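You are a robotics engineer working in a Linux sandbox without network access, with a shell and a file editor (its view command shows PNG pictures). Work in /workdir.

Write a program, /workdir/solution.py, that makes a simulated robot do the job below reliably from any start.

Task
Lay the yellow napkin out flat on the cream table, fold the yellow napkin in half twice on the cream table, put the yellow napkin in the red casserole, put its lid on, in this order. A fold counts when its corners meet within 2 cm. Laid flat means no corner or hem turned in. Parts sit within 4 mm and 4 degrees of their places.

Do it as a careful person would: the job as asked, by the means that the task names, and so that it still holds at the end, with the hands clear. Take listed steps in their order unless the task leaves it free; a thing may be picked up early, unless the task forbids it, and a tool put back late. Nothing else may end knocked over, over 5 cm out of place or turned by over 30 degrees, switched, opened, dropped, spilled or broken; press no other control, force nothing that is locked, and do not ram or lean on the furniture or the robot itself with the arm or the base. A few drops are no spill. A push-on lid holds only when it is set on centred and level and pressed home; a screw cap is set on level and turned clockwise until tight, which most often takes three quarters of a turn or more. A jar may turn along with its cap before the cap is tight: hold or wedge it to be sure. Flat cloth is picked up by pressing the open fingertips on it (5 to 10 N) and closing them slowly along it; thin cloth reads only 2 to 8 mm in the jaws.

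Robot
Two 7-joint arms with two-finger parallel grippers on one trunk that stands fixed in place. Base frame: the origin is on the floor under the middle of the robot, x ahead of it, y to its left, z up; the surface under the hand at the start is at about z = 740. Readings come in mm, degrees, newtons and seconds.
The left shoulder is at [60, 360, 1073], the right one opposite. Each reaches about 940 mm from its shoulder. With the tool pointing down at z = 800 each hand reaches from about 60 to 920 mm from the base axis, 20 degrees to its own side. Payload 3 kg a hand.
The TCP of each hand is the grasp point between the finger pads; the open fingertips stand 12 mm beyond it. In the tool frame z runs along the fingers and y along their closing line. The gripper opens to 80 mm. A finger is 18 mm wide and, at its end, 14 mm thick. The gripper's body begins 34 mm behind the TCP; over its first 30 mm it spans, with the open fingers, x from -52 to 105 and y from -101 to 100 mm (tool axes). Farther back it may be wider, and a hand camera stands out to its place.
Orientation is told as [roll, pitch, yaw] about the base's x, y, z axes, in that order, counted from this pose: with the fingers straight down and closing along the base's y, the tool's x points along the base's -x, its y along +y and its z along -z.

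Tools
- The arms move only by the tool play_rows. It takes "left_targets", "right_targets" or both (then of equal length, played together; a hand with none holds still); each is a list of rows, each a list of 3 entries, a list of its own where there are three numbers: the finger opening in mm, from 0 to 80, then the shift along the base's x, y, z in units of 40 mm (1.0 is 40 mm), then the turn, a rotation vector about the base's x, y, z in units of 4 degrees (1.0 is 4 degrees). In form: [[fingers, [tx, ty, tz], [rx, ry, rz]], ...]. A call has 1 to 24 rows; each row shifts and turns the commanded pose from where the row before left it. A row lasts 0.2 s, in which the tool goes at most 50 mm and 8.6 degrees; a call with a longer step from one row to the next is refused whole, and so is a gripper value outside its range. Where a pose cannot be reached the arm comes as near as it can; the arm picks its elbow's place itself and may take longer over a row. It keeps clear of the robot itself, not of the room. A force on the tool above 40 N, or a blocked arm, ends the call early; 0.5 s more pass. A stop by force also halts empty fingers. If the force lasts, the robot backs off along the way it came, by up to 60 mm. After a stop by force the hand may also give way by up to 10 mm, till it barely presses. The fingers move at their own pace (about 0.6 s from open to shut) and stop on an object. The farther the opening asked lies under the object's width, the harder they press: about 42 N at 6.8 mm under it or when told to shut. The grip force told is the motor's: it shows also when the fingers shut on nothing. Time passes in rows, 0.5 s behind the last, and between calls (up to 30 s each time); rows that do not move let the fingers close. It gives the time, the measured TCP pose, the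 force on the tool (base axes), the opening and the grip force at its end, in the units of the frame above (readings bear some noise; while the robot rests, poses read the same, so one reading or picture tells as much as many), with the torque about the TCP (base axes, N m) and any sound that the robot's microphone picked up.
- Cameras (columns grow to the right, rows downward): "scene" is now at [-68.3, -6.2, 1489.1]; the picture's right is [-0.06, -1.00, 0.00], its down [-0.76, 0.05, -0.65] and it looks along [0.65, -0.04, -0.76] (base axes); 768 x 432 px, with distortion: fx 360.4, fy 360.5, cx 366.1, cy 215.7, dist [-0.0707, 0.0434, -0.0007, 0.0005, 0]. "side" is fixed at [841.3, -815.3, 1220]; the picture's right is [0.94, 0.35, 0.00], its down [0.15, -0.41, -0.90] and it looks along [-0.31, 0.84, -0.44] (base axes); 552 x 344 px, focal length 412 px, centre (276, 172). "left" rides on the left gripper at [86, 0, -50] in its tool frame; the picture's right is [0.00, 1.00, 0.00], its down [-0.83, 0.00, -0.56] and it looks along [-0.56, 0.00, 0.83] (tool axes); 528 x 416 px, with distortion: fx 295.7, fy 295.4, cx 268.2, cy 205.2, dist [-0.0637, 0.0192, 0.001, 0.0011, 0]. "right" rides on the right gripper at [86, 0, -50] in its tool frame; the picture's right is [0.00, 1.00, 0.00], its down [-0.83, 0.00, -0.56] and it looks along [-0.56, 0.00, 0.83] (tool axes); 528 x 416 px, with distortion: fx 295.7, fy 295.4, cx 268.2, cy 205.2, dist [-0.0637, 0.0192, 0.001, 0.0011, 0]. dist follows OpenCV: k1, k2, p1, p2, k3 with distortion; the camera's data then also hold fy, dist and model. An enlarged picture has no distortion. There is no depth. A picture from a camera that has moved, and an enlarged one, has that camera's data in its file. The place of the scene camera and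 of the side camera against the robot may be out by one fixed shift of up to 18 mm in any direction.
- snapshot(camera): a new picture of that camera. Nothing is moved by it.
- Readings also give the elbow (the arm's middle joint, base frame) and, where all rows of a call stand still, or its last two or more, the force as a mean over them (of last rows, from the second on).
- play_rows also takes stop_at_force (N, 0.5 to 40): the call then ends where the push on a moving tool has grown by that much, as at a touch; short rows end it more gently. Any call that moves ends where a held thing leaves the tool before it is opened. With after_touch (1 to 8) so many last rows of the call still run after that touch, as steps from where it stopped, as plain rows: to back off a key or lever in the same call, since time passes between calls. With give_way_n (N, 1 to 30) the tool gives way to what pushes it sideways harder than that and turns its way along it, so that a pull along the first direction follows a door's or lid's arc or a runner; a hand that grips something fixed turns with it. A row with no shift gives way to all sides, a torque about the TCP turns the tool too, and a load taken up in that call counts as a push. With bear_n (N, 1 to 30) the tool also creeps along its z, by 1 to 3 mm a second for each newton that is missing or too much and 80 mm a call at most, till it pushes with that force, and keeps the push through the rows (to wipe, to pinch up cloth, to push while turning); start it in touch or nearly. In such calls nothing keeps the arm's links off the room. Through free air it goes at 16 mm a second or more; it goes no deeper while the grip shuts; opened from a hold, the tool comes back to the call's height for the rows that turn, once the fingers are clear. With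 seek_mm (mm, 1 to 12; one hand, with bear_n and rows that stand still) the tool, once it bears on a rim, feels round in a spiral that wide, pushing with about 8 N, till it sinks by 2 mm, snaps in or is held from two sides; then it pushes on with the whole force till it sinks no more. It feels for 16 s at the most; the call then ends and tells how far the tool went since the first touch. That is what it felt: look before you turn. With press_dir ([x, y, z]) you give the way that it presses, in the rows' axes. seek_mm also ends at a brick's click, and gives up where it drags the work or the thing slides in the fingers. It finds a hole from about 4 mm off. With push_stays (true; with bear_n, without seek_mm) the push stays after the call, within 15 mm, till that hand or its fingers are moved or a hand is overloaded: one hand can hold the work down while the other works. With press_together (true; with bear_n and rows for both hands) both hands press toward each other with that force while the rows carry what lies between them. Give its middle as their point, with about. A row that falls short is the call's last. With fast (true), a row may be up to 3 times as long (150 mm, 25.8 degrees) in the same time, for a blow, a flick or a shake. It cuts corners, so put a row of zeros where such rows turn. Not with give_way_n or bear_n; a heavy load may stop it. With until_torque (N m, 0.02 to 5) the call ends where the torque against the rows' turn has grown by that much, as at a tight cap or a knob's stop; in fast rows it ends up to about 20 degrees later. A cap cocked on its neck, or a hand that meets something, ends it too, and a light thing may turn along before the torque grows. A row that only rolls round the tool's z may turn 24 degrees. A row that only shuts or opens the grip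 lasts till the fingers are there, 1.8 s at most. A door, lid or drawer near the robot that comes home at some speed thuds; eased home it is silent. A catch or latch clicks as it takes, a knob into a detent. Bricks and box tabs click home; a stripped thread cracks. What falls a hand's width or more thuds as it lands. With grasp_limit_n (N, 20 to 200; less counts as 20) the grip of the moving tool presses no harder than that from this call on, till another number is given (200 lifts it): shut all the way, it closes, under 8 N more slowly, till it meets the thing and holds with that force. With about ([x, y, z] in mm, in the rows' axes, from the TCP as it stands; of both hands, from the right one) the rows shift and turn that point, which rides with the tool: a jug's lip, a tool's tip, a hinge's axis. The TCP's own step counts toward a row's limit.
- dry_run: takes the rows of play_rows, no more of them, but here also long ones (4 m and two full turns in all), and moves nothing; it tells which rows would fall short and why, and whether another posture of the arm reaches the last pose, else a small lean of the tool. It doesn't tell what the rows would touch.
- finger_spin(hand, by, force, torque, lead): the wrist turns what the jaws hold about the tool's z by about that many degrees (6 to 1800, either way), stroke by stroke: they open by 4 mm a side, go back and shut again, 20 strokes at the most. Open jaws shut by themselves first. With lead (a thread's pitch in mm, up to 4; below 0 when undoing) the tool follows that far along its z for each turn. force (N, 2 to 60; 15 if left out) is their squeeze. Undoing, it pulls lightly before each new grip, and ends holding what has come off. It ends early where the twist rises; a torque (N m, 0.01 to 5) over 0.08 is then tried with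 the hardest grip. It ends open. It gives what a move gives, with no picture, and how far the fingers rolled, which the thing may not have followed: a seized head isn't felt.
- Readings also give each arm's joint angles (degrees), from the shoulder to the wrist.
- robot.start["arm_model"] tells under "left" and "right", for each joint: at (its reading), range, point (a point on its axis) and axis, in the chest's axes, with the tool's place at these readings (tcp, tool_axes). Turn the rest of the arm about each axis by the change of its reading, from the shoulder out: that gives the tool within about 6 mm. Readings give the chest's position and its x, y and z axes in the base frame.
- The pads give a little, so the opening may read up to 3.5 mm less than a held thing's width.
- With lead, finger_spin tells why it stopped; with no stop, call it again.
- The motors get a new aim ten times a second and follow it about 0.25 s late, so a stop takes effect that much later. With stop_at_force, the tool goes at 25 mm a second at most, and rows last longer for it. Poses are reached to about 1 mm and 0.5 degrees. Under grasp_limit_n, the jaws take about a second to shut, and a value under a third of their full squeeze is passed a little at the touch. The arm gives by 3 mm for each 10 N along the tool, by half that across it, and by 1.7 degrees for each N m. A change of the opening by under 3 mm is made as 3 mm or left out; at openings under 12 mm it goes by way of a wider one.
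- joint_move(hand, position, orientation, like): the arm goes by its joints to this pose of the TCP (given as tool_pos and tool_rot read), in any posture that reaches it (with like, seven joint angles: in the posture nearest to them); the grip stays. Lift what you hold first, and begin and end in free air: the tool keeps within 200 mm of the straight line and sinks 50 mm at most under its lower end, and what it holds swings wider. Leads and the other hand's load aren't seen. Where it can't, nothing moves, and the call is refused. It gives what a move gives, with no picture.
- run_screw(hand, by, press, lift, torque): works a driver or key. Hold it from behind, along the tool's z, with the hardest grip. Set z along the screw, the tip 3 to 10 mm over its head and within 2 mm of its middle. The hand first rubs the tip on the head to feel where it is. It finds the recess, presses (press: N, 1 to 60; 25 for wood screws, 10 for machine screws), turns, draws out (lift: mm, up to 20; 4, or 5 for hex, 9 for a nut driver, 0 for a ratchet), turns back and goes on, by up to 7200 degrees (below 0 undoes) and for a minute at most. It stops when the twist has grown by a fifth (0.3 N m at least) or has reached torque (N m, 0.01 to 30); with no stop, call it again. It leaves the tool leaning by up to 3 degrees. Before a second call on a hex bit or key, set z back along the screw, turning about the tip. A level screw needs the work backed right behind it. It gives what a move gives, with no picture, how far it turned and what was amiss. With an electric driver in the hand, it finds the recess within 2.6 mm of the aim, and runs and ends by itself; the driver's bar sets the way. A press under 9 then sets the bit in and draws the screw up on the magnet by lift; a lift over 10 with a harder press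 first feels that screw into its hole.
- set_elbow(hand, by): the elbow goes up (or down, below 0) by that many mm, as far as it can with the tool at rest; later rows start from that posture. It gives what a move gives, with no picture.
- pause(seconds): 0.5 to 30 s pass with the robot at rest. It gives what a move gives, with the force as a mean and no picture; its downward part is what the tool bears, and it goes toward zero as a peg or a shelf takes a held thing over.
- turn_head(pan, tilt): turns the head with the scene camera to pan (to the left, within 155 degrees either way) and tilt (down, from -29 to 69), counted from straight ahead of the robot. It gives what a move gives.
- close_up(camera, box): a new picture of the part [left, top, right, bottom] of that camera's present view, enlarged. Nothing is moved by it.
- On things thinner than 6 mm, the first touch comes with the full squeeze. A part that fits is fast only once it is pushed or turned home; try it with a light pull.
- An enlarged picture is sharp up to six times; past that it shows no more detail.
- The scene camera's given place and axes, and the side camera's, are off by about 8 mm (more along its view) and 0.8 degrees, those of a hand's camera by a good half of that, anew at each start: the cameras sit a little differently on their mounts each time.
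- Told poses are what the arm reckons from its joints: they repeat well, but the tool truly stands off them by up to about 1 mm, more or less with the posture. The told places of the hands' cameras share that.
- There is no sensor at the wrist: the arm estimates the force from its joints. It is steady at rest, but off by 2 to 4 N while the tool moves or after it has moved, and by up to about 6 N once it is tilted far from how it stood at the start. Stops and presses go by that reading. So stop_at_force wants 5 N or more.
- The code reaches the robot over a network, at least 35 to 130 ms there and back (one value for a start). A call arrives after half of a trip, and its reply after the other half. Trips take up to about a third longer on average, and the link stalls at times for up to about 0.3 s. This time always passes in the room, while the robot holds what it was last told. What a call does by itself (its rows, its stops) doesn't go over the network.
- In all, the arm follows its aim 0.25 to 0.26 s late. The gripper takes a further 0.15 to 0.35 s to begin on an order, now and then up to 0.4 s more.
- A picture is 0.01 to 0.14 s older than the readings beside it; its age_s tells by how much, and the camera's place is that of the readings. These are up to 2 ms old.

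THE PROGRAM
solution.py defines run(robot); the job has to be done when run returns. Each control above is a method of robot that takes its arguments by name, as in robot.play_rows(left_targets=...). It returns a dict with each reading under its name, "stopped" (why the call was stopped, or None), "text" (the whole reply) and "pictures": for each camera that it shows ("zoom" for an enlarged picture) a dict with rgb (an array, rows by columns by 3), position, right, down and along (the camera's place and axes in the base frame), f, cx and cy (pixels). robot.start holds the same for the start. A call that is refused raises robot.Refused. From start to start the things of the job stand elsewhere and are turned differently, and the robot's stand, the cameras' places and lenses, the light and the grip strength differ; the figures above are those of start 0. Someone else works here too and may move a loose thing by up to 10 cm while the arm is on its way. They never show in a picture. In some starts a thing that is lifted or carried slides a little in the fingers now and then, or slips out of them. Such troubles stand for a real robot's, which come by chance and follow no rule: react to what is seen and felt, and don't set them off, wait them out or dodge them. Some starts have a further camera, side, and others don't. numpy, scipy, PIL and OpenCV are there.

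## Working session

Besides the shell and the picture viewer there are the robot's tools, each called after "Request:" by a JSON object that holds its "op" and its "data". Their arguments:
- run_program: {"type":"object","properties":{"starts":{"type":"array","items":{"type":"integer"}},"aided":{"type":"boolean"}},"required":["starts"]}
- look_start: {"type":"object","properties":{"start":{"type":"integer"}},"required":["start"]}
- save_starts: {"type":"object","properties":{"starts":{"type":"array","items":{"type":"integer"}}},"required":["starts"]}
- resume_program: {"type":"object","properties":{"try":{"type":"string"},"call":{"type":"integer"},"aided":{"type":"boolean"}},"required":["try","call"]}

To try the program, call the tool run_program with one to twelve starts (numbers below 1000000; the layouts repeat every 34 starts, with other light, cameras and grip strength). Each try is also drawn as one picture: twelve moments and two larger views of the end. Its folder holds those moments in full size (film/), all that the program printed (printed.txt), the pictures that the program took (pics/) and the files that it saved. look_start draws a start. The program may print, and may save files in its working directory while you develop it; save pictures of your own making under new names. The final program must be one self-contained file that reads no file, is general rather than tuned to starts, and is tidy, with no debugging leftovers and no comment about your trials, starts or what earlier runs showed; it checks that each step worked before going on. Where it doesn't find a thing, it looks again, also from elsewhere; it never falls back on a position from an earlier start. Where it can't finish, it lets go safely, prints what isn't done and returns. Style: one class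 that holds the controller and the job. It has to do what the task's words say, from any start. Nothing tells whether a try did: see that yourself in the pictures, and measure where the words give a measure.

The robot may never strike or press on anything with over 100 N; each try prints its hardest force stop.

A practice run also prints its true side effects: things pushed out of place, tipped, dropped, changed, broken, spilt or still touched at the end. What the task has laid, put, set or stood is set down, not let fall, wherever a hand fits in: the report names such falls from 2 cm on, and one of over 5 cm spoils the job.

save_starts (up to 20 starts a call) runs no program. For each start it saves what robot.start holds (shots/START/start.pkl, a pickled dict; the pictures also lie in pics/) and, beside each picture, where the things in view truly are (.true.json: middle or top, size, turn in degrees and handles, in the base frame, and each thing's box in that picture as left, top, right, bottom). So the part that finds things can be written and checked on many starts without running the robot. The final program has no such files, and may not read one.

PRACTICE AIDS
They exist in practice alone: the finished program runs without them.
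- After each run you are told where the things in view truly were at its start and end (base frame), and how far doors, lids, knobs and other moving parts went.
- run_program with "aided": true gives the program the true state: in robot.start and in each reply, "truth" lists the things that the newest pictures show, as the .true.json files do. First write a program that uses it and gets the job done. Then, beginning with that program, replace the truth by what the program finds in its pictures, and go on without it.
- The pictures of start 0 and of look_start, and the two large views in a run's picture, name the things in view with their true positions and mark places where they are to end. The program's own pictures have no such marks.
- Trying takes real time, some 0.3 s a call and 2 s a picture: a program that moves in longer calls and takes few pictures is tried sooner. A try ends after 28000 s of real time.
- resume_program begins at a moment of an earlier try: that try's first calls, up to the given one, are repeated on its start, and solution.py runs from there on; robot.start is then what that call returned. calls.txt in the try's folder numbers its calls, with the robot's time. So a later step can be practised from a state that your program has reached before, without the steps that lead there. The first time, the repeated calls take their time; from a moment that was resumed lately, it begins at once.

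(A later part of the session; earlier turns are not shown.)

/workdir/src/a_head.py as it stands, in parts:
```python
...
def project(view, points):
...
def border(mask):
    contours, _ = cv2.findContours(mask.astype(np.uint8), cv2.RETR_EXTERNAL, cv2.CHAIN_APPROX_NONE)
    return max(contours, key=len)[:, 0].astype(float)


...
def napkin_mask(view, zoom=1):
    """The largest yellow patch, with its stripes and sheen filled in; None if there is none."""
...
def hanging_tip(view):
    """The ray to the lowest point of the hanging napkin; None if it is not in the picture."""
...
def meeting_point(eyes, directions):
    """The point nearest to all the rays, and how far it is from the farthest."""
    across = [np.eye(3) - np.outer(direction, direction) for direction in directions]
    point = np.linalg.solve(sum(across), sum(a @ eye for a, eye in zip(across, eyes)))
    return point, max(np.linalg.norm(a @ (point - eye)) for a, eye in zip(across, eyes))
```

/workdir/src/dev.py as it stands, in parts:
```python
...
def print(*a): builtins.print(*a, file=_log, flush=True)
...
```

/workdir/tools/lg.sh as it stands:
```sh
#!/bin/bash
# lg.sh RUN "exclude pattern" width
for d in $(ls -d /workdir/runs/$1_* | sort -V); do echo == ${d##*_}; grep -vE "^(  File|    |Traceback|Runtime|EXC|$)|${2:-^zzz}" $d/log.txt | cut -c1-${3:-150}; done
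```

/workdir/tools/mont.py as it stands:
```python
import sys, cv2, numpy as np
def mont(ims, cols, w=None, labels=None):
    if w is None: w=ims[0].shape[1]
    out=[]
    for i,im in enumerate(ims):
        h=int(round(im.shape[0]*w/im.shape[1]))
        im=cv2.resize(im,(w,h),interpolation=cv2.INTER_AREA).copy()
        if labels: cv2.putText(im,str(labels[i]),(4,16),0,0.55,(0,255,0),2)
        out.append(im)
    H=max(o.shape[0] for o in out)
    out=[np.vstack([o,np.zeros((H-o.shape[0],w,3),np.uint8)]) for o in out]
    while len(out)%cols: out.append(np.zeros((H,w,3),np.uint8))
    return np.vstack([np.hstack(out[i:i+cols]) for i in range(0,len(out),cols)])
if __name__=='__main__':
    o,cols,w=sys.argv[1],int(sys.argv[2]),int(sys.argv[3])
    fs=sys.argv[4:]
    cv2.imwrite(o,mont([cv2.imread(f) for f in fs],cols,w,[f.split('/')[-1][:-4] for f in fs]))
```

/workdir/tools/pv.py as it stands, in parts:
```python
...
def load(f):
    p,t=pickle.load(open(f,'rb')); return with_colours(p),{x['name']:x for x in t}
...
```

```bash
cd /workdir; tools/lg.sh 072 "calibrate|STATE" 190; ls runs/072_start106 runs/072_start103; nproc; free -g
```

```text
== start101
survey 21 35  pot [414.5 -19.  810. ] -0.0 true [415.0, -20.0, 748.0] edge 253.5 mount 
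EDGE -3.6999999999999886 249.8 [-0.5, 0.3, 0.5]
  pic 12 call 30 pick_corner open 0.53 top 767 pair 183 all 402 oc [[597, -300, 741], [506, -407, 742], [671, -223, 749], [853, -204, 746]]
pinch 35 60 [] gaps 79.5 2.0 L [ 449.6  501.3 1060. ] R [ 531.2 -388.2  765.2]
pick_corner 35 60  
  pic 13 call 39 take_hanging_tip open 0.15 top 1309 pair 229 all 355 oc [[446, -84, 1076], [531, -72, 1288], [527, -1, 1067], [520, -96, 934]]
  pic 14 call 42 take_hanging_tip open 0.15 top 1309 pair 229 all 356 oc [[445, -85, 1076], [531, -72, 1288], [527, -3, 1066], [521, -94, 933]]
take_hanging_tip 44 75 376.0585375709072 gaps 1.7 2.0 L [518.9 -90.4 957.1] R [ 519.8  -60.  1310.3] q [42, 23, -10, 122, 113, 67, -146] [23, 2, 10, 81, 0, 97, 33]
  pic 15 call 49 lay_triangle open 0.75 top 771 pair 206 all 376 oc [[363, 468, 741], [345, 263, 741], [528, 446, 741], [308, 637, 741]]
lay_triangle 49 91  
pinch 54 106 ['left'] gaps 0.8 2.0 L [499.9 443.  766.3] R [334.5 275.3 763.6]
pinch 60 119 [] gaps 2.0 2.0 L [499.6 443.7 764.4] R [334.4 275.2 763.5]
FAIL pull_taut 63 127 RuntimeError('the left hand does not hold the napkin')
== start102
survey 21 31  pot [413.8 -18.8 810. ] 0.0 true [415.0, -20.0, 748.0] edge 252.5 mount 
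EDGE -3.1999999999999886 249.3 [0.2, 0.1, 0.3]
  pic 12 call 30 pick_corner open 0.53 top 768 pair 187 all 404 oc [[530, -298, 741], [427, -397, 742], [607, -229, 748], [794, -228, 749]]
pinch 35 58 [] gaps 79.8 1.8 L [ 449.5  499.9 1060.4] R [ 453.6 -378.9  765.3]
pick_corner 35 58  
  pic 13 call 39 take_hanging_tip open 0.15 top 1309 pair 232 all 361 oc [[456, -81, 1073], [531, -72, 1292], [533, 8, 1069], [510, -70, 932]]
  pic 14 call 42 take_hanging_tip open 0.14 top 1309 pair 231 all 361 oc [[456, -93, 1075], [531, -72, 1293], [539, -2, 1066], [524, -78, 932]]
  pic 15 call 48 take_hanging_tip open 0.14 top 1309 pair 230 all 361 oc [[456, -92, 1075], [531, -72, 1292], [541, 0, 1066], [521, -80, 931]]
  pic 16 call 51 take_hanging_tip open 0.14 top 1309 pair 230 all 361 oc [[457, -93, 1075], [531, -72, 1292], [540, 0, 1066], [521, -79, 931]]
take_hanging_tip 53 83 376.7444904804073 gaps 1.8 1.8 L [519.5 -78.6 955.9] R [ 520.   -60.1 1311. ] q [42, 22, -11, 124, 113, 68, -146] [22, 1, 12, 81, 0, 97, 33]
  pic 17 call 58 lay_triangle open 0.76 top 771 pair 207 all 377 oc [[351, 469, 741], [344, 262, 746], [527, 446, 741], [307, 637, 741]]
lay_triangle 58 99  
STOP 63 114 stopped in row 1 (left hand): the held thing left the tool; the commanded pose is now the measured one
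FAIL pinch 63 114 RuntimeError('stopped in row 1 (left hand): the held thing left the tool; the commanded pose is now the measured one')
== start103
survey 21 33  pot [463.8  30.3 810. ] -0.1 true [465.0, 30.0, 748.0] edge 303.5 mount 
EDGE -3.6999999999999886 299.8 [-0.8, -0.9, -1.4]
  pic 12 call 30 pick_corner open 0.53 top 766 pair 181 all 403 oc [[598, -236, 741], [480, -309, 743], [695, -187, 748], [873, -221, 750]]
pinch 35 58 [] gaps 79.8 2.0 L [ 450.2  499.6 1060.4] R [ 508.6 -298.2  764.6]
pick_corner 35 58  
  pic 13 call 39 take_hanging_tip open 0.15 top 1308 pair 230 all 368 oc [[490, -112, 1063], [523, -66, 1286], [570, 12, 1063], [522, -50, 918]]
  pic 14 call 42 take_hanging_tip open 0.14 top 1309 pair 230 all 368 oc [[485, -112, 1063], [522, -67, 1286], [565, 12, 1063], [523, -53, 918]]
take_hanging_tip 44 72 390.44748087049635 gaps 1.8 2.0 L [522.4 -47.  941.4] R [ 518.8  -59.8 1310.6] q [35, 23, -8, 126, 110, 70, -148] [26, 2, 7, 81, 0, 98, 34]
  pic 15 call 49 lay_triangle open 0.71 top 772 pair 222 all 387 oc [[438, 482, 741], [389, 265, 741], [579, 458, 741], [362, 651, 741]]
lay_triangle 49 86  
pinch 54 98 ['left'] gaps 0.0 2.0 L [545.9 462.3 764.6] R [384.8 274.6 763.4]
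pinch 60 111 [] gaps 2.7 2.0 L [545.9 462.8 763.6] R [384.6 274.7 763.4]
pull_taut 63 117 262.79999999999995 gaps 2.5 2.0 L [ 450.6  537.8 1049.3] R [ 450.6  275.  1050.5]
spread 72 139 True  q [-13, 25, -5, 123, 5, 31, -112] [-2, -28, -15, 147, -8, 60, -11]
lay_flat 72 139  
  pic 16 call 74 DEV open 0.99 top 751 pair 288 all 414 oc [[323, 308, 741], [605, 250, 741], [652, 537, 741], [371, 592, 741]]
RESULT 0 True 16 open 0.99 top 751 pair [0.94, 0.81, 0.89, 0.95]
  pic 17 call 76 pick_corner open 0.99 top 751 pair 288 all 414 oc [[323, 308, 741], [605, 250, 741], [652, 537, 741], [371, 592, 741]]
pinch 82 158 ['right'] gaps 80.0 0.0 L [ 449.6  499.4 1060.7] R [574.5 271.4 762.1]
pinch 88 172 [] gaps 80.0 2.3 L [ 449.6  499.4 1060.7] R [574.2 271.8 763. ]
pick_corner 88 172  
  pic 18 call 92 take_hanging_tip open 0.19 top 1309 pair 228 all 374 oc [[539, -101, 1065], [524, -64, 1289], [531, -113, 1055], [512, -11, 919]]
  pic 19 call 95 take_hanging_tip open 0.19 top 1309 pair 228 all 374 oc [[537, -101, 1064], [524, -64, 1289], [528, -114, 1056], [513, -13, 919]]
take_hanging_tip 97 188 394.21376986817364 gaps 1.7 2.3 L [512.3 -11.1 940.8] R [ 520.6  -58.  1310.9] q [34, 20, -10, 131, 108, 72, -150] [28, 2, 5, 81, 0, 97, 33]
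  pic 20 call 102 lay_triangle open 0.52 top 764 pair 264 all 375 oc [[550, 422, 741], [389, 266, 744], [574, 468, 741], [374, 641, 745]]
lay_triangle 102 204  
pinch 107 220 ['left'] gaps 0.0 2.2 L [543.4 462.6 765.2] R [384.6 273.6 764. ]
pinch 113 230 [] gaps 2.0 2.2 L [541.8 462.3 763.9] R [385.9 274.6 764.5]
pull_taut 116 236 242.23996367238823 gaps 1.8 2.2 L [ 452.1  518.3 1051.7] R [ 447.7  276.1 1050.1]
spread 125 256 True  q [-9, 24, -9, 125, 8, 31, -69] [-1, -28, -16, 148, -8, 60, -11]
lay_flat 125 256  
  pic 21 call 127 DEV open 0.98 top 747 pair 289 all 410 oc [[319, 295, 741], [603, 260, 741], [645, 544, 741], [356, 582, 741]]
RESULT 1 True 21 open 0.98 top 747 pair [0.93, 0.85, 0.73, 0.95]
  pic 22 call 129 pick_corner open 0.98 top 747 pair 289 all 410 oc [[319, 295, 741], [603, 260, 741], [645, 544, 741], [356, 582, 741]]
pinch 135 278 ['right'] gaps 80.0 0.0 L [ 450.1  499.4 1061. ] R [574.3 277.8 763.7]
pinch 141 287 [] gaps 80.0 2.2 L [ 450.1  499.5 1060.9] R [573.9 276.7 760.5]
pick_corner 141 287  
  pic 23 call 145 take_hanging_tip open 0.18 top 1315 pair 203 all 365 oc [[531, -73, 1091], [526, -60, 1294], [537, -126, 1059], [461, -39, 935]]
  pic 24 call 148 take_hanging_tip open 0.19 top 1315 pair 205 all 367 oc [[536, -78, 1091], [526, -60, 1295], [540, -121, 1057], [460, -36, 935]]
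  pic 25 call 151 take_hanging_tip open 0.19 top 1315 pair 205 all 367 oc [[534, -81, 1091], [526, -61, 1295], [540, -120, 1057], [461, -34, 935]]
  pic 26 call 154 take_hanging_tip open 0.18 top 1316 pair 205 all 367 oc [[534, -80, 1091], [526, -61, 1295], [542, -120, 1057], [460, -36, 935]]
  pic 27 call 157 take_hanging_tip open 0.18 top 1315 pair 205 all 367 oc [[534, -81, 1091], [526, -61, 1295], [541, -120, 1057], [461, -35, 935]]
  pic 28 call 160 take_hanging_tip open 0.18 top 1315 pair 204 all 366 oc [[534, -80, 1091], [526, -60, 1294], [542, -119, 1057], [460, -36, 935]]
FAIL take_hanging_tip 160 307 RuntimeError("the hanging napkin's tip could not be taken")
== start104
survey 21 32  pot [414.3 -19.8 810. ] 0.0 true [415.0, -20.0, 748.0] edge 252.5 mount 
EDGE -2.6999999999999886 249.8 [-0.4, 0.4, 0.1]
  pic 12 call 30 pick_corner open 0.54 top 766 pair 182 all 404 oc [[609, -296, 741], [518, -405, 743], [688, -223, 748], [869, -205, 749]]
pinch 35 63 [] gaps 79.8 1.8 L [ 451.   499.5 1060.2] R [ 542.1 -385.4  764.1]
pick_corner 35 63  
  pic 13 call 39 take_hanging_tip open 0.15 top 1307 pair 234 all 367 oc [[497, -38, 1028], [536, -72, 1283], [559, -3, 1061], [529, -116, 919]]
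  pic 14 call 42 take_hanging_tip open 0.15 top 1307 pair 234 all 366 oc [[497, -35, 1028], [536, -71, 1283], [560, 0, 1061], [526, -111, 919]]
take_hanging_tip 44 82 393.5731322793271 gaps 1.8 1.8 L [ 529.2 -118.6  942.5] R [ 520.5  -59.7 1310.3] q [44, 28, -11, 117, 116, 66, -146] [24, 2, 9, 81, 0, 97, 33]
  pic 15 call 49 lay_triangle open 0.67 top 772 pair 233 all 395 oc [[537, 453, 741], [356, 259, 745], [392, 489, 741], [326, 653, 741]]
lay_triangle 49 98  
pinch 54 108 ['left'] gaps 0.0 1.8 L [502.2 453.3 764.4] R [333.2 275.7 764.8]
pinch 60 121 [] gaps 2.1 1.8 L [502.3 452.5 764.5] R [333.2 275.7 764.7]
pull_taut 63 127 256.4070396849509 gaps 2.1 1.8 L [ 450.7  533.  1049.4] R [ 448.8  276.6 1050.2]
spread 72 149 True  q [-4, 23, -16, 129, 12, 30, -74] [-2, -28, -14, 148, -8, 60, -11]
lay_flat 72 149  
  pic 16 call 74 DEV open 0.96 top 756 pair 294 all 402 oc [[579, 572, 741], [583, 304, 756], [305, 281, 741], [285, 574, 741]]
RESULT 1 False 16 open 0.96 top 756 pair [0.92, 0.16, 0.93, 0.95]
  pic 17 call 76 pick_corner open 0.96 top 756 pair 294 all 402 oc [[579, 572, 741], [583, 304, 756], [305, 281, 741], [285, 574, 741]]
pinch 82 171 ['right'] gaps 79.8 0.3 L [ 450.1  499.6 1059.6] R [322.  306.7 762.8]
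pinch 88 185 [] gaps 79.8 2.4 L [ 450.   499.6 1059.7] R [322.1 306.7 761. ]
pick_corner 88 185  
  pic 18 call 92 take_hanging_tip open 0.14 top 1314 pair 213 all 343 oc [[489, -10, 947], [524, 5, 1065], [519, -62, 1285], [567, -98, 1081]]
  pic 19 call 95 take_hanging_tip open 0.13 top 1314 pair 214 all 343 oc [[494, -13, 946], [523, 5, 1064], [519, -62, 1285], [563, -103, 1080]]
take_hanging_tip 97 199 371.2520030877982 gaps 1.8 2.4 L [493.6  -2.9 967.8] R [ 519.4  -60.6 1311.4] q [43, 14, -20, 135, 107, 73, -148] [38, 1, -5, 82, 0, 97, 33]
  pic 20 call 102 lay_triangle open 0.58 top 766 pair 263 all 362 oc [[319, 634, 741], [526, 430, 756], [335, 272, 740], [481, 427, 743]]
lay_triangle 102 213  
pinch 107 224 [] gaps 2.1 2.4 L [488.7 434.6 765.1] R [333.4 274.8 763.8]
pull_taut 110 232 237.30254950168566 gaps 2.1 2.8 L [ 450.5  513.8 1051.3] R [ 449.4  276.5 1050. ]
spread 119 253 True  q [-85, 56, 70, 124, -69, 57, -64] [8, -30, -24, 148, -13, 61, -7]
lay_flat 119 253  
  pic 21 call 121 DEV open 0.95 top 759 pair 292 all 405 oc [[312, 536, 741], [603, 517, 744], [558, 268, 741], [308, 240, 741]]
RESULT 0 False 21 open 0.95 top 759 pair [0.93, -0.48, -1.08, 0.89, 0.82]
  pic 22 call 123 pick_corner open 0.95 top 759 pair 292 all 405 oc [[312, 536, 741], [603, 517, 744], [558, 268, 741], [308, 240, 741]]
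pinch 130 276 [] gaps 80.1 2.4 L [ 449.7  499.6 1060.5] R [327.7 258.8 763.5]
pick_corner 130 276  
  pic 23 call 134 take_hanging_tip open 0.17 top 1307 pair 230 all 363 oc [[463, 1, 1058], [507, -61, 925], [548, -88, 1061], [523, -65, 1288]]
  pic 24 call 137 take_hanging_tip open 0.17 top 1307 pair 229 all 364 oc [[472, 5, 1059], [508, -67, 924], [548, -91, 1062], [523, -65, 1288]]
take_hanging_tip 139 292 380.87952165914265 gaps 1.8 2.4 L [508.6 -57.3 951.6] R [ 519.1  -60.5 1311.2] q [-44, 87, 79, 134, 1, -1, -97] [50, 2, -17, 81, 0, 98, 33]
  pic 25 call 144 lay_triangle open 0.5 top 773 pair 236 all 355 oc [[502, 422, 741], [312, 622, 741], [499, 478, 741], [338, 268, 741]]
lay_triangle 144 307  
  pic 26 call 150 take_hanging_tip open 0.17 top 1305 pair 233 all 374 oc [[545, -111, 1060], [500, -18, 917], [534, -123, 1059], [523, -64, 1287]]
  pic 27 call 153 take_hanging_tip open 0.17 top 1306 pair 231 all 373 oc [[553, -106, 1062], [498, -14, 918], [537, -123, 1060], [523, -64, 1287]]
take_hanging_tip 155 326 392.6019363034094 gaps 1.8 2.4 L [497.8 -20.5 942.1] R [ 518.9  -59.2 1310.9] q [-51, 87, 78, 140, 3, 1, -100] [52, 2, -19, 81, 0, 98, 33]
  pic 28 call 160 lay_triangle open 0.53 top 768 pair 256 all 356 oc [[484, 434, 741], [310, 622, 741], [516, 464, 741], [337, 267, 741]]
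lay_triangle 160 340  
pinch 165 354 ['left'] gaps 0.7 2.4 L [486.7 462.2 765.2] R [332.6 274.6 763.5]
pinch 171 364 [] gaps 1.8 2.4 L [486.5 460.8 764.7] R [334.  275.5 764.2]
pull_taut 174 370 244.70590511877728 gaps 1.8 2.1 L [ 450.4  519.7 1051. ] R [ 448.7  275.  1050. ]
spread 184 393 True  q [-91, 64, 74, 124, -75, 64, -19] [-2, -28, -15, 148, -8, 60, -11]
lay_flat 184 393  
  pic 29 call 186 DEV open 1.0 top 747 pair 292 all 417 oc [[295, 278, 741], [306, 570, 741], [602, 548, 741], [587, 262, 741]]
RESULT 1 True 29 open 1.0 top 747 pair  [0.93, 0.81, 0.89, 0.77]
  pic 30 call 188 pick_corner open 1.0 top 747 pair 292 all 417 oc [[295, 278, 741], [306, 570, 741], [602, 548, 741], [587, 262, 741]]
STOP 195 413 stopped in row 1 (right hand): the held thing left the tool; the commanded pose is now the measured one
FAIL pinch 195 413 RuntimeError('stopped in row 1 (right hand): the held thing left the tool; the commanded pose is now the measured one')
== start105
survey 21 32  pot [414.6 -70.3 810. ] -0.6 true [415.0, -70.0, 748.0] edge 254.0 mount 
EDGE -3.9000000000000057 250.1 [-1.0, 0.0, 0.6]
  pic 12 call 30 pick_corner open 0.53 top 764 pair 178 all 401 oc [[512, -321, 741], [416, -415, 743], [607, -257, 753], [785, -259, 754]]
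pinch 35 58 [] gaps 80.0 1.9 L [ 450.6  499.8 1060.3] R [ 442.1 -398.5  766. ]
pick_corner 35 58  
  pic 13 call 39 take_hanging_tip open 0.14 top 1310 pair 232 all 367 oc [[467, -110, 1061], [525, -65, 1286], [567, 12, 1071], [541, -71, 919]]
  pic 14 call 42 take_hanging_tip open 0.14 top 1310 pair 234 all 368 oc [[470, -111, 1061], [524, -65, 1286], [571, 14, 1071], [540, -76, 919]]
take_hanging_tip 44 72 387.0182658985012 gaps 1.9 1.6 L [539.1 -76.5 945.7] R [ 520.6  -60.  1311. ] q [40, 26, -11, 120, 112, 69, -146] [22, 2, 12, 81, -1, 98, 34]
  pic 15 call 49 lay_triangle open 0.71 top 770 pair 223 all 382 oc [[389, 486, 741], [340, 268, 741], [529, 456, 741], [310, 649, 741]]
lay_triangle 49 86  
pinch 54 97 ['left'] gaps 0.0 1.6 L [497.2 460.3 766.6] R [334.3 274.5 763.6]
pinch 60 105 [] gaps 2.2 1.6 L [496.5 460.6 764.3] R [334.3 274.7 763.6]
pull_taut 63 111 254.50031434165263 gaps 2.2 1.6 L [ 450.6  530.1 1050.4] R [ 450.2  275.6 1049.6]
spread 73 133 True  q [-7, 23, -11, 129, 9, 29, -114] [-2, -29, -15, 148, -8, 60, -11]
lay_flat 73 133  
  pic 16 call 75 DEV open 0.99 top 747 pair 294 all 421 oc [[294, 281, 742], [584, 246, 741], [607, 540, 741], [314, 569, 741]]
RESULT 0 True 16 open 0.99 top 747 pair [0.94, 0.92, 0.95, 0.91]
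  pic 17 call 77 pick_corner open 0.99 top 747 pair 294 all 421 oc [[294, 281, 742], [584, 246, 741], [607, 540, 741], [314, 569, 741]]
pinch 83 152 ['right'] gaps 80.0 0.0 L [ 449.7  500.  1059.5] R [314.3 305.1 763.4]
STOP 89 162 stopped in row 1 (right hand): the held thing left the tool; the commanded pose is now the measured one
FAIL pinch 89 162 RuntimeError('stopped in row 1 (right hand): the held thing left the tool; the commanded pose is now the measured one')
== start106
survey 21 34  pot [414.6 -20.  810. ] -0.1 true [415.0, -20.0, 748.0] edge 254.0 mount 
EDGE -2.8000000000000114 251.2 [-2.3, -0.2, -1.0]
  pic 12 call 30 pick_corner open 0.53 top 766 pair 182 all 401 oc [[603, -281, 741], [506, -381, 743], [699, -228, 743], [880, -236, 755]]
pinch 35 65 [] gaps 80.1 2.4 L [ 450.8  499.2 1060.5] R [ 531.4 -363.4  763.8]
pick_corner 35 65  
  pic 13 call 39 take_hanging_tip open 0.15 top 1316 pair 226 all 353 oc [[495, -109, 1064], [534, -68, 1284], [581, -3, 1073], [534, -59, 931]]
  pic 14 call 42 take_hanging_tip open 0.14 top 1316 pair 226 all 353 oc [[490, -106, 1063], [535, -68, 1284], [586, -4, 1073], [532, -60, 931]]
  pic 15 call 45 take_hanging_tip open 0.15 top 1316 pair 227 all 353 oc [[489, -105, 1063], [535, -68, 1284], [586, -3, 1073], [531, -58, 931]]
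  pic 16 call 48 take_hanging_tip open 0.15 top 1316 pair 227 all 353 oc [[489, -105, 1063], [535, -68, 1284], [586, -3, 1073], [531, -57, 931]]
  pic 17 call 51 take_hanging_tip open 0.15 top 1316 pair 227 all 353 oc [[487, -105, 1063], [535, -68, 1284], [586, -3, 1073], [531, -59, 931]]
  pic 18 call 54 take_hanging_tip open 0.15 top 1316 pair 227 all 353 oc [[489, -106, 1064], [535, -68, 1284], [586, -3, 1073], [531, -57, 931]]
FAIL take_hanging_tip 54 86 RuntimeError("the hanging napkin's tip could not be taken")
runs/072_start103:
calls.txt
film
film.png
log.txt
pics
printed.txt
solution.py
v01_search_scene.pkl
v10_survey_left.pkl
v11_search_scene.pkl
v12_pick_corner_right.pkl
v13_take_hanging_tip_left.pkl
v14_take_hanging_tip_left.pkl
v15_lay_triangle_left.pkl
v16_DEV_left.pkl
v17_pick_corner_left.pkl
v18_take_hanging_tip_left.pkl
v19_take_hanging_tip_left.pkl
v20_lay_triangle_left.pkl
v21_DEV_left.pkl
v22_pick_corner_left.pkl
v23_take_hanging_tip_left.pkl
v24_take_hanging_tip_left.pkl
v25_take_hanging_tip_left.pkl
v26_take_hanging_tip_left.pkl
v27_take_hanging_tip_left.pkl
v28_take_hanging_tip_left.pkl

runs/072_start106:
calls.txt
film
film.png
log.txt
pics
printed.txt
solution.py
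v01_search_scene.pkl
v10_survey_left.pkl
v11_search_scene.pkl
v12_pick_corner_right.pkl
v13_take_hanging_tip_left.pkl
v14_take_hanging_tip_left.pkl
v15_take_hanging_tip_left.pkl
v16_take_hanging_tip_left.pkl
v17_take_hanging_tip_left.pkl
v18_take_hanging_tip_left.pkl
2
               total        used        free      shared  buff/cache   available
Mem:               3           0           3           0           0           3
Swap:              0           0           0
```

```bash
cd /workdir; cat > /tmp/t1.py <<'E'
import sys; sys.argv=['x']; exec(open('/workdir/tools/pv.py').read().split("if __name__")[0])
ims=[]
for fs in (['runs/072_start106/v13_take_hanging_tip_left.pkl','runs/072_start106/v14_take_hanging_tip_left.pkl'],['runs/072_start103/v23_take_hanging_tip_left.pkl','runs/072_start103/v24_take_hanging_tip_left.pkl'],['runs/072_start102/v13_take_hanging_tip_left.pkl','runs/072_start102/v14_take_hanging_tip_left.pkl']):
    E=[];D=[]
    for f in fs:
        v,t=load(f); d=hanging_tip(v); E.append(v['eye']); D.append(d)
        im=np.ascontiguousarray(v['rgb'][...,::-1]); m=napkin_mask(v)
        for p in border(m)[::3]: cv2.circle(im,(int(p[0]),int(p[1])),0,(0,255,0),1)
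        if d is not None:
            p=project(v,v['eye']+200*d); cv2.circle(im,(int(p[0]),int(p[1])),5,(0,0,255),1)
        for q in t['yellow napkin']['own_corners']:
            p=project(v,np.array(q,float)); cv2.circle(im,(int(p[0]),int(p[1])),4,(255,0,0),1)
        ims.append(im)
    print(E,D, None if any(d is None for d in D) else meeting_point(E,D))
cv2.imwrite('view/m0.png',mont(ims,2,528))
E
python3 /tmp/t1.py
```

```text
[array([595.5, 234.4, 904.8]), array([465.8, 233.5, 905.2])] [array([-0.2, -1. ,  0.1]), array([ 0.2, -0.9,  0.3])] (array([532.6, -10.7, 951.7]), np.float64(23.094097904545208))
[array([597.4, 238.7, 900. ]), array([468.5, 239.2, 900.3])] [array([-0.4, -0.9,  0.2]), array([-0. , -1. ,  0.2])] (array([462.1, -45.5, 956. ]), np.float64(12.574245500370258))
[array([603.1, 235.7, 905.2]), array([473.6, 235.2, 906. ])] [array([-0.3, -1. ,  0.1]), array([ 0.2, -1. ,  0.1])] (array([517.7, -38.4, 932.1]), np.float64(0.8261328568245639))
```

View /workdir/view/m0.png

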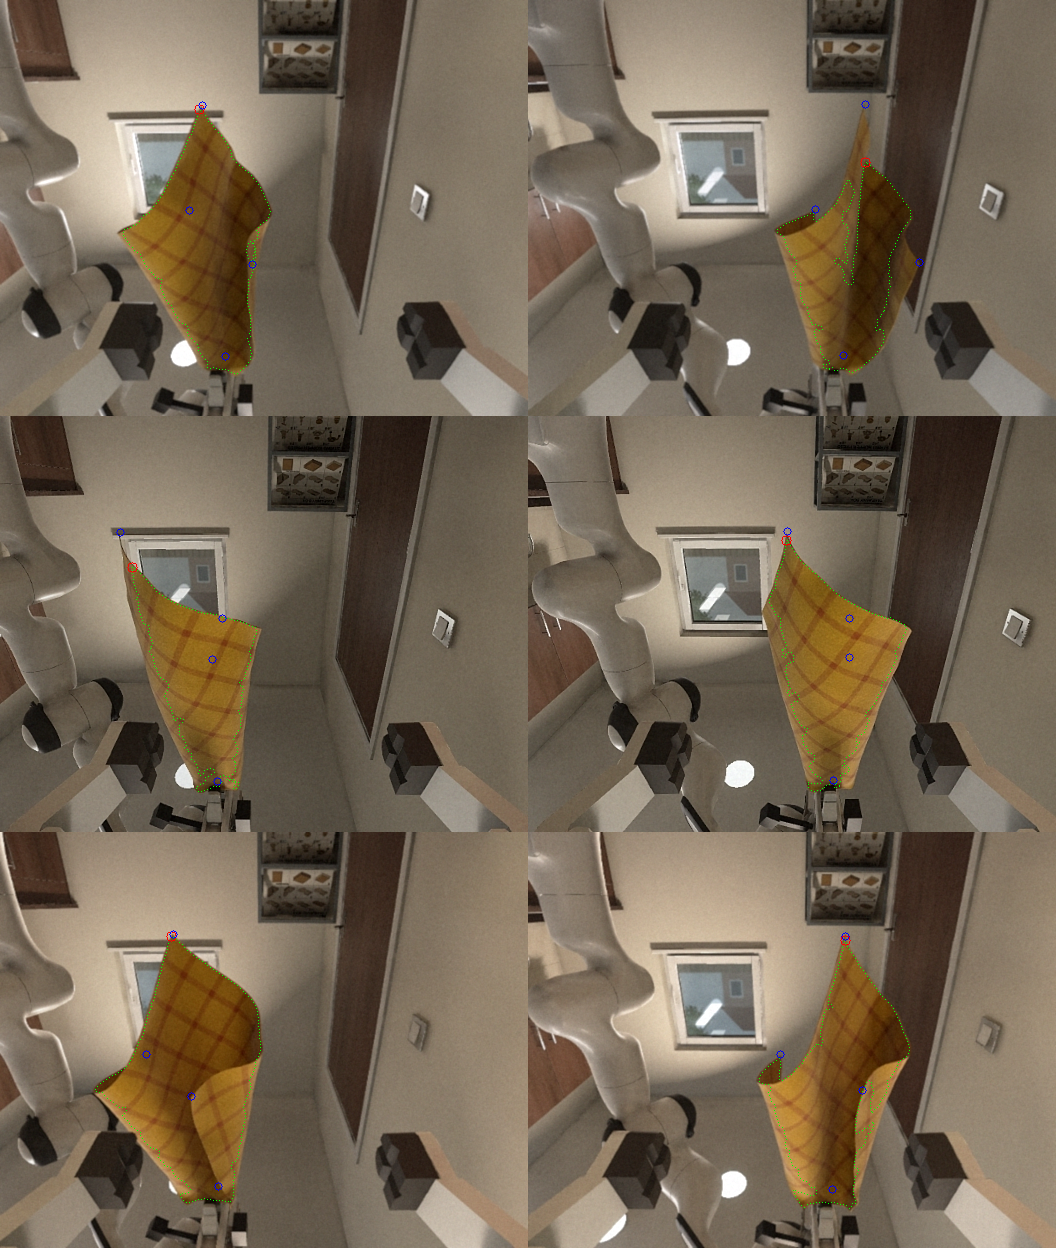

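```bash
cd /workdir; ls runs | wc -l; cat runs/072_start101/printed.txt | head -20; grep -il "slip" runs/*/printed.txt runs/*/calls.txt 2>/dev/null | wc -l; grep -h "left the tool" runs/*/calls.txt runs/*/log.txt 2>/dev/null | wc -l; head -5 runs/072_start101/calls.txt | cut -c1-250; ls shots | wc -l; python3 - <<'E'
import json,glob
for s in sorted(glob.glob('/workdir/shots/*'),key=lambda s:int(s.split('/')[-1])):
    f=glob.glob(s+'/pics/*scene*.true.json') or glob.glob(s+'/*scene*.true.json')
    if not f: continue
    t=json.load(open(f[0])); t=t['things'] if isinstance(t,dict) else t
    print(s.split('/')[-1], '; '.join(f"{x['name'][:14]} {[int(v) for v in (x.get('middle') or x.get('top'))[:2]]}" for x in t))
E
```

```text
186
0
17
1 3.1 s play_rows
2 3.1 s snapshot
3 6.8 s play_rows
4 6.8 s snapshot
5 8.7 s play_rows
34Traceback (most recent call last):
  File "<stdin>", line 6, in <module>
  File "<stdin>", line 6, in <genexpr>
TypeError: 'NoneType' object is not subscriptable
```

View /workdir/start0/pics/000_scene.png

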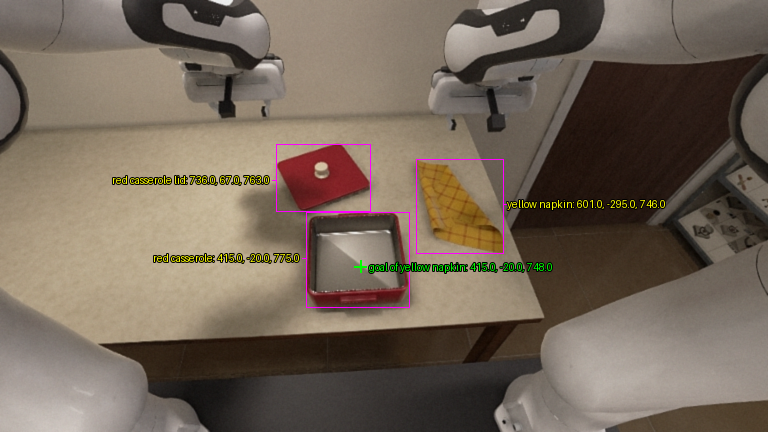

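```bash
cd /workdir; python3 - <<'E'
import json,glob
for s in sorted(glob.glob('/workdir/shots/*'),key=lambda s:int(s.split('/')[-1])):
    f=glob.glob(s+'/pics/*scene*.true.json') or glob.glob(s+'/*scene*.true.json')
    if not f: continue
    t=json.load(open(f[0])); t=t['things'] if isinstance(t,dict) else t
    if s.endswith('/0'): print([(x['name'],list(x)) for x in t])
    print(s.split('/')[-1], '; '.join(f"{x['name'][-9:]} {[int(v) for v in (x.get('middle') or x.get('top') or x.get('centre') or [0,0])[:2]]}" for x in t if x['name'] in ('yellow napkin','red casserole','red casserole lid')))
E
grep -h "left the tool" runs/*/log.txt 2>/dev/null | cut -c1-100| head -20; grep -l "left the tool" runs/*/log.txt
```

```text
[('yellow napkin', ['name', 'centre', 'corners', 'top_z', 'own_corners', 'lies_open', 'box']), ('cream table', ['name', 'top', 'size', 'yaw']), ('hot box', ['name', 'top', 'size', 'yaw']), ('red casserole lid', ['name', 'centre', 'size', 'yaw', 'tilt', 'foot_top_z', 'box']), ('red casserole', ['name', 'centre', 'size', 'yaw', 'tilt', 'foot_top_z', 'box'])]
0 ow napkin [601, -295]; erole lid [736, 67]; casserole [415, -20]
1 ow napkin [671, -247]; erole lid [775, 61]; casserole [465, 30]
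2 ow napkin [682, -289]; erole lid [730, 27]; casserole [415, -20]
3 ow napkin [592, -320]; erole lid [771, -47]; casserole [415, -70]
4 ow napkin [685, -290]; erole lid [742, 46]; casserole [415, -20]
5 ow napkin [658, -383]; erole lid [789, -56]; casserole [415, -120]
6 ow napkin [674, -274]; erole lid [753, 4]; casserole [415, -20]
7 ow napkin [650, -396]; erole lid [786, -94]; casserole [415, -120]
8 ow napkin [687, -239]; erole lid [722, 110]; casserole [415, 30]
9 ow napkin [649, -285]; erole lid [769, 87]; casserole [415, -20]
10 ow napkin [691, -265]; erole lid [713, 100]; casserole [415, -20]
11 ow napkin [644, -293]; erole lid [733, 42]; casserole [415, -20]
12 ow napkin [650, -231]; erole lid [721, 108]; casserole [415, 30]
13 ow napkin [736, -316]; erole lid [763, -71]; casserole [465, -70]
14 ow napkin [658, -376]; erole lid [731, -25]; casserole [415, -120]
15 ow napkin [643, -280]; erole lid [795, 36]; casserole [415, -20]
16 ow napkin [662, -195]; erole lid [738, 91]; casserole [415, 80]
17 ow napkin [605, -285]; erole lid [733, 17]; casserole [415, -20]
18 ow napkin [714, -292]; erole lid [707, 17]; casserole [415, -20]
19 ow napkin [650, -206]; erole lid [795, 153]; casserole [415, 80]
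20 ow napkin [664, -279]; erole lid [751, 80]; casserole [415, -20]
21 ow napkin [695, -236]; erole lid [719, 99]; casserole [415, 30]
22 ow napkin [732, -226]; erole lid [819, 113]; casserole [465, 30]
23 ow napkin [615, -298]; erole lid [707, 50]; casserole [415, -70]
24 ow napkin [662, -316]; erole lid [715, 78]; casserole [415, -20]
25 ow napkin [592, -322]; erole lid [765, 23]; casserole [415, -70]
26 ow napkin [703, -290]; erole lid [793, 101]; casserole [415, -20]
27 ow napkin [718, -346]; erole lid [784, -72]; casserole [465, -70]
28 ow napkin [594, -199]; erole lid [724, 94]; casserole [415, 80]
29 ow napkin [631, -338]; erole lid [738, -52]; casserole [415, -70]
30 ow napkin [648, -277]; erole lid [747, 3]; casserole [415, -20]
31 ow napkin [675, -213]; erole lid [755, 93]; casserole [465, 30]
32 ow napkin [633, -212]; erole lid [732, 89]; casserole [415, 80]
33 ow napkin [668, -290]; erole lid [738, 7]; casserole [415, -20]
STOP stopped in row 3 (left hand): the held thing left the tool; the commanded pose is now the measu
down left t 41.1 [498.9 386.1 806.7] [0.3, 0.1, -91.0] F [2.4, -0.4, 0.2] gap 0.0 17.9 stopped in ro
down right t 41.1 [335.4 215.9 815.7] [-0.1, 0.3, 0.2] F [1.0, -0.9, 0.0] gap 2.2 16.5 stopped in ro
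STOP stopped in row 2 (left hand): the held thing left the tool; the commanded pose is now the measu
STOP stopped in row 2 (left hand): the held thing left the tool; the commanded pose is now the measu
closed (40, 10, 1) left t 139.6 [532.3 250.4 755.3] [-0.3, -0.3, -0.5] F [-0.9, 0.1, -0.8] gap 12.6 
STOP stopped in row 2 (left hand): the held thing left the tool; the commanded pose is now the measu
STOP stopped in row 3 (right hand): the held thing left the tool; the commanded pose is now the meas
STOP 63 114 stopped in row 1 (left hand): the held thing left the tool; the commanded pose is now th
FAIL pinch 63 114 RuntimeError('stopped in row 1 (left hand): the held thing left the tool; the comm
RuntimeError: stopped in row 1 (left hand): the held thing left the tool; the commanded pose is now 
STOP 195 413 stopped in row 1 (right hand): the held thing left the tool; the commanded pose is now 
FAIL pinch 195 413 RuntimeError('stopped in row 1 (right hand): the held thing left the tool; the co
RuntimeError: stopped in row 1 (right hand): the held thing left the tool; the commanded pose is now
STOP 89 162 stopped in row 1 (right hand): the held thing left the tool; the commanded pose is now t
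FAIL pinch 89 162 RuntimeError('stopped in row 1 (right hand): the held thing left the tool; the com
RuntimeError: stopped in row 1 (right hand): the held thing left the tool; the commanded pose is now
runs/008_start4/log.txt
runs/009_start0/log.txt
runs/009_start17/log.txt
runs/011_start9/log.txt
runs/014_start9/log.txt
runs/024_start9/log.txt
runs/072_start102/log.txt
runs/072_start104/log.txt
runs/072_start105/log.txt
```

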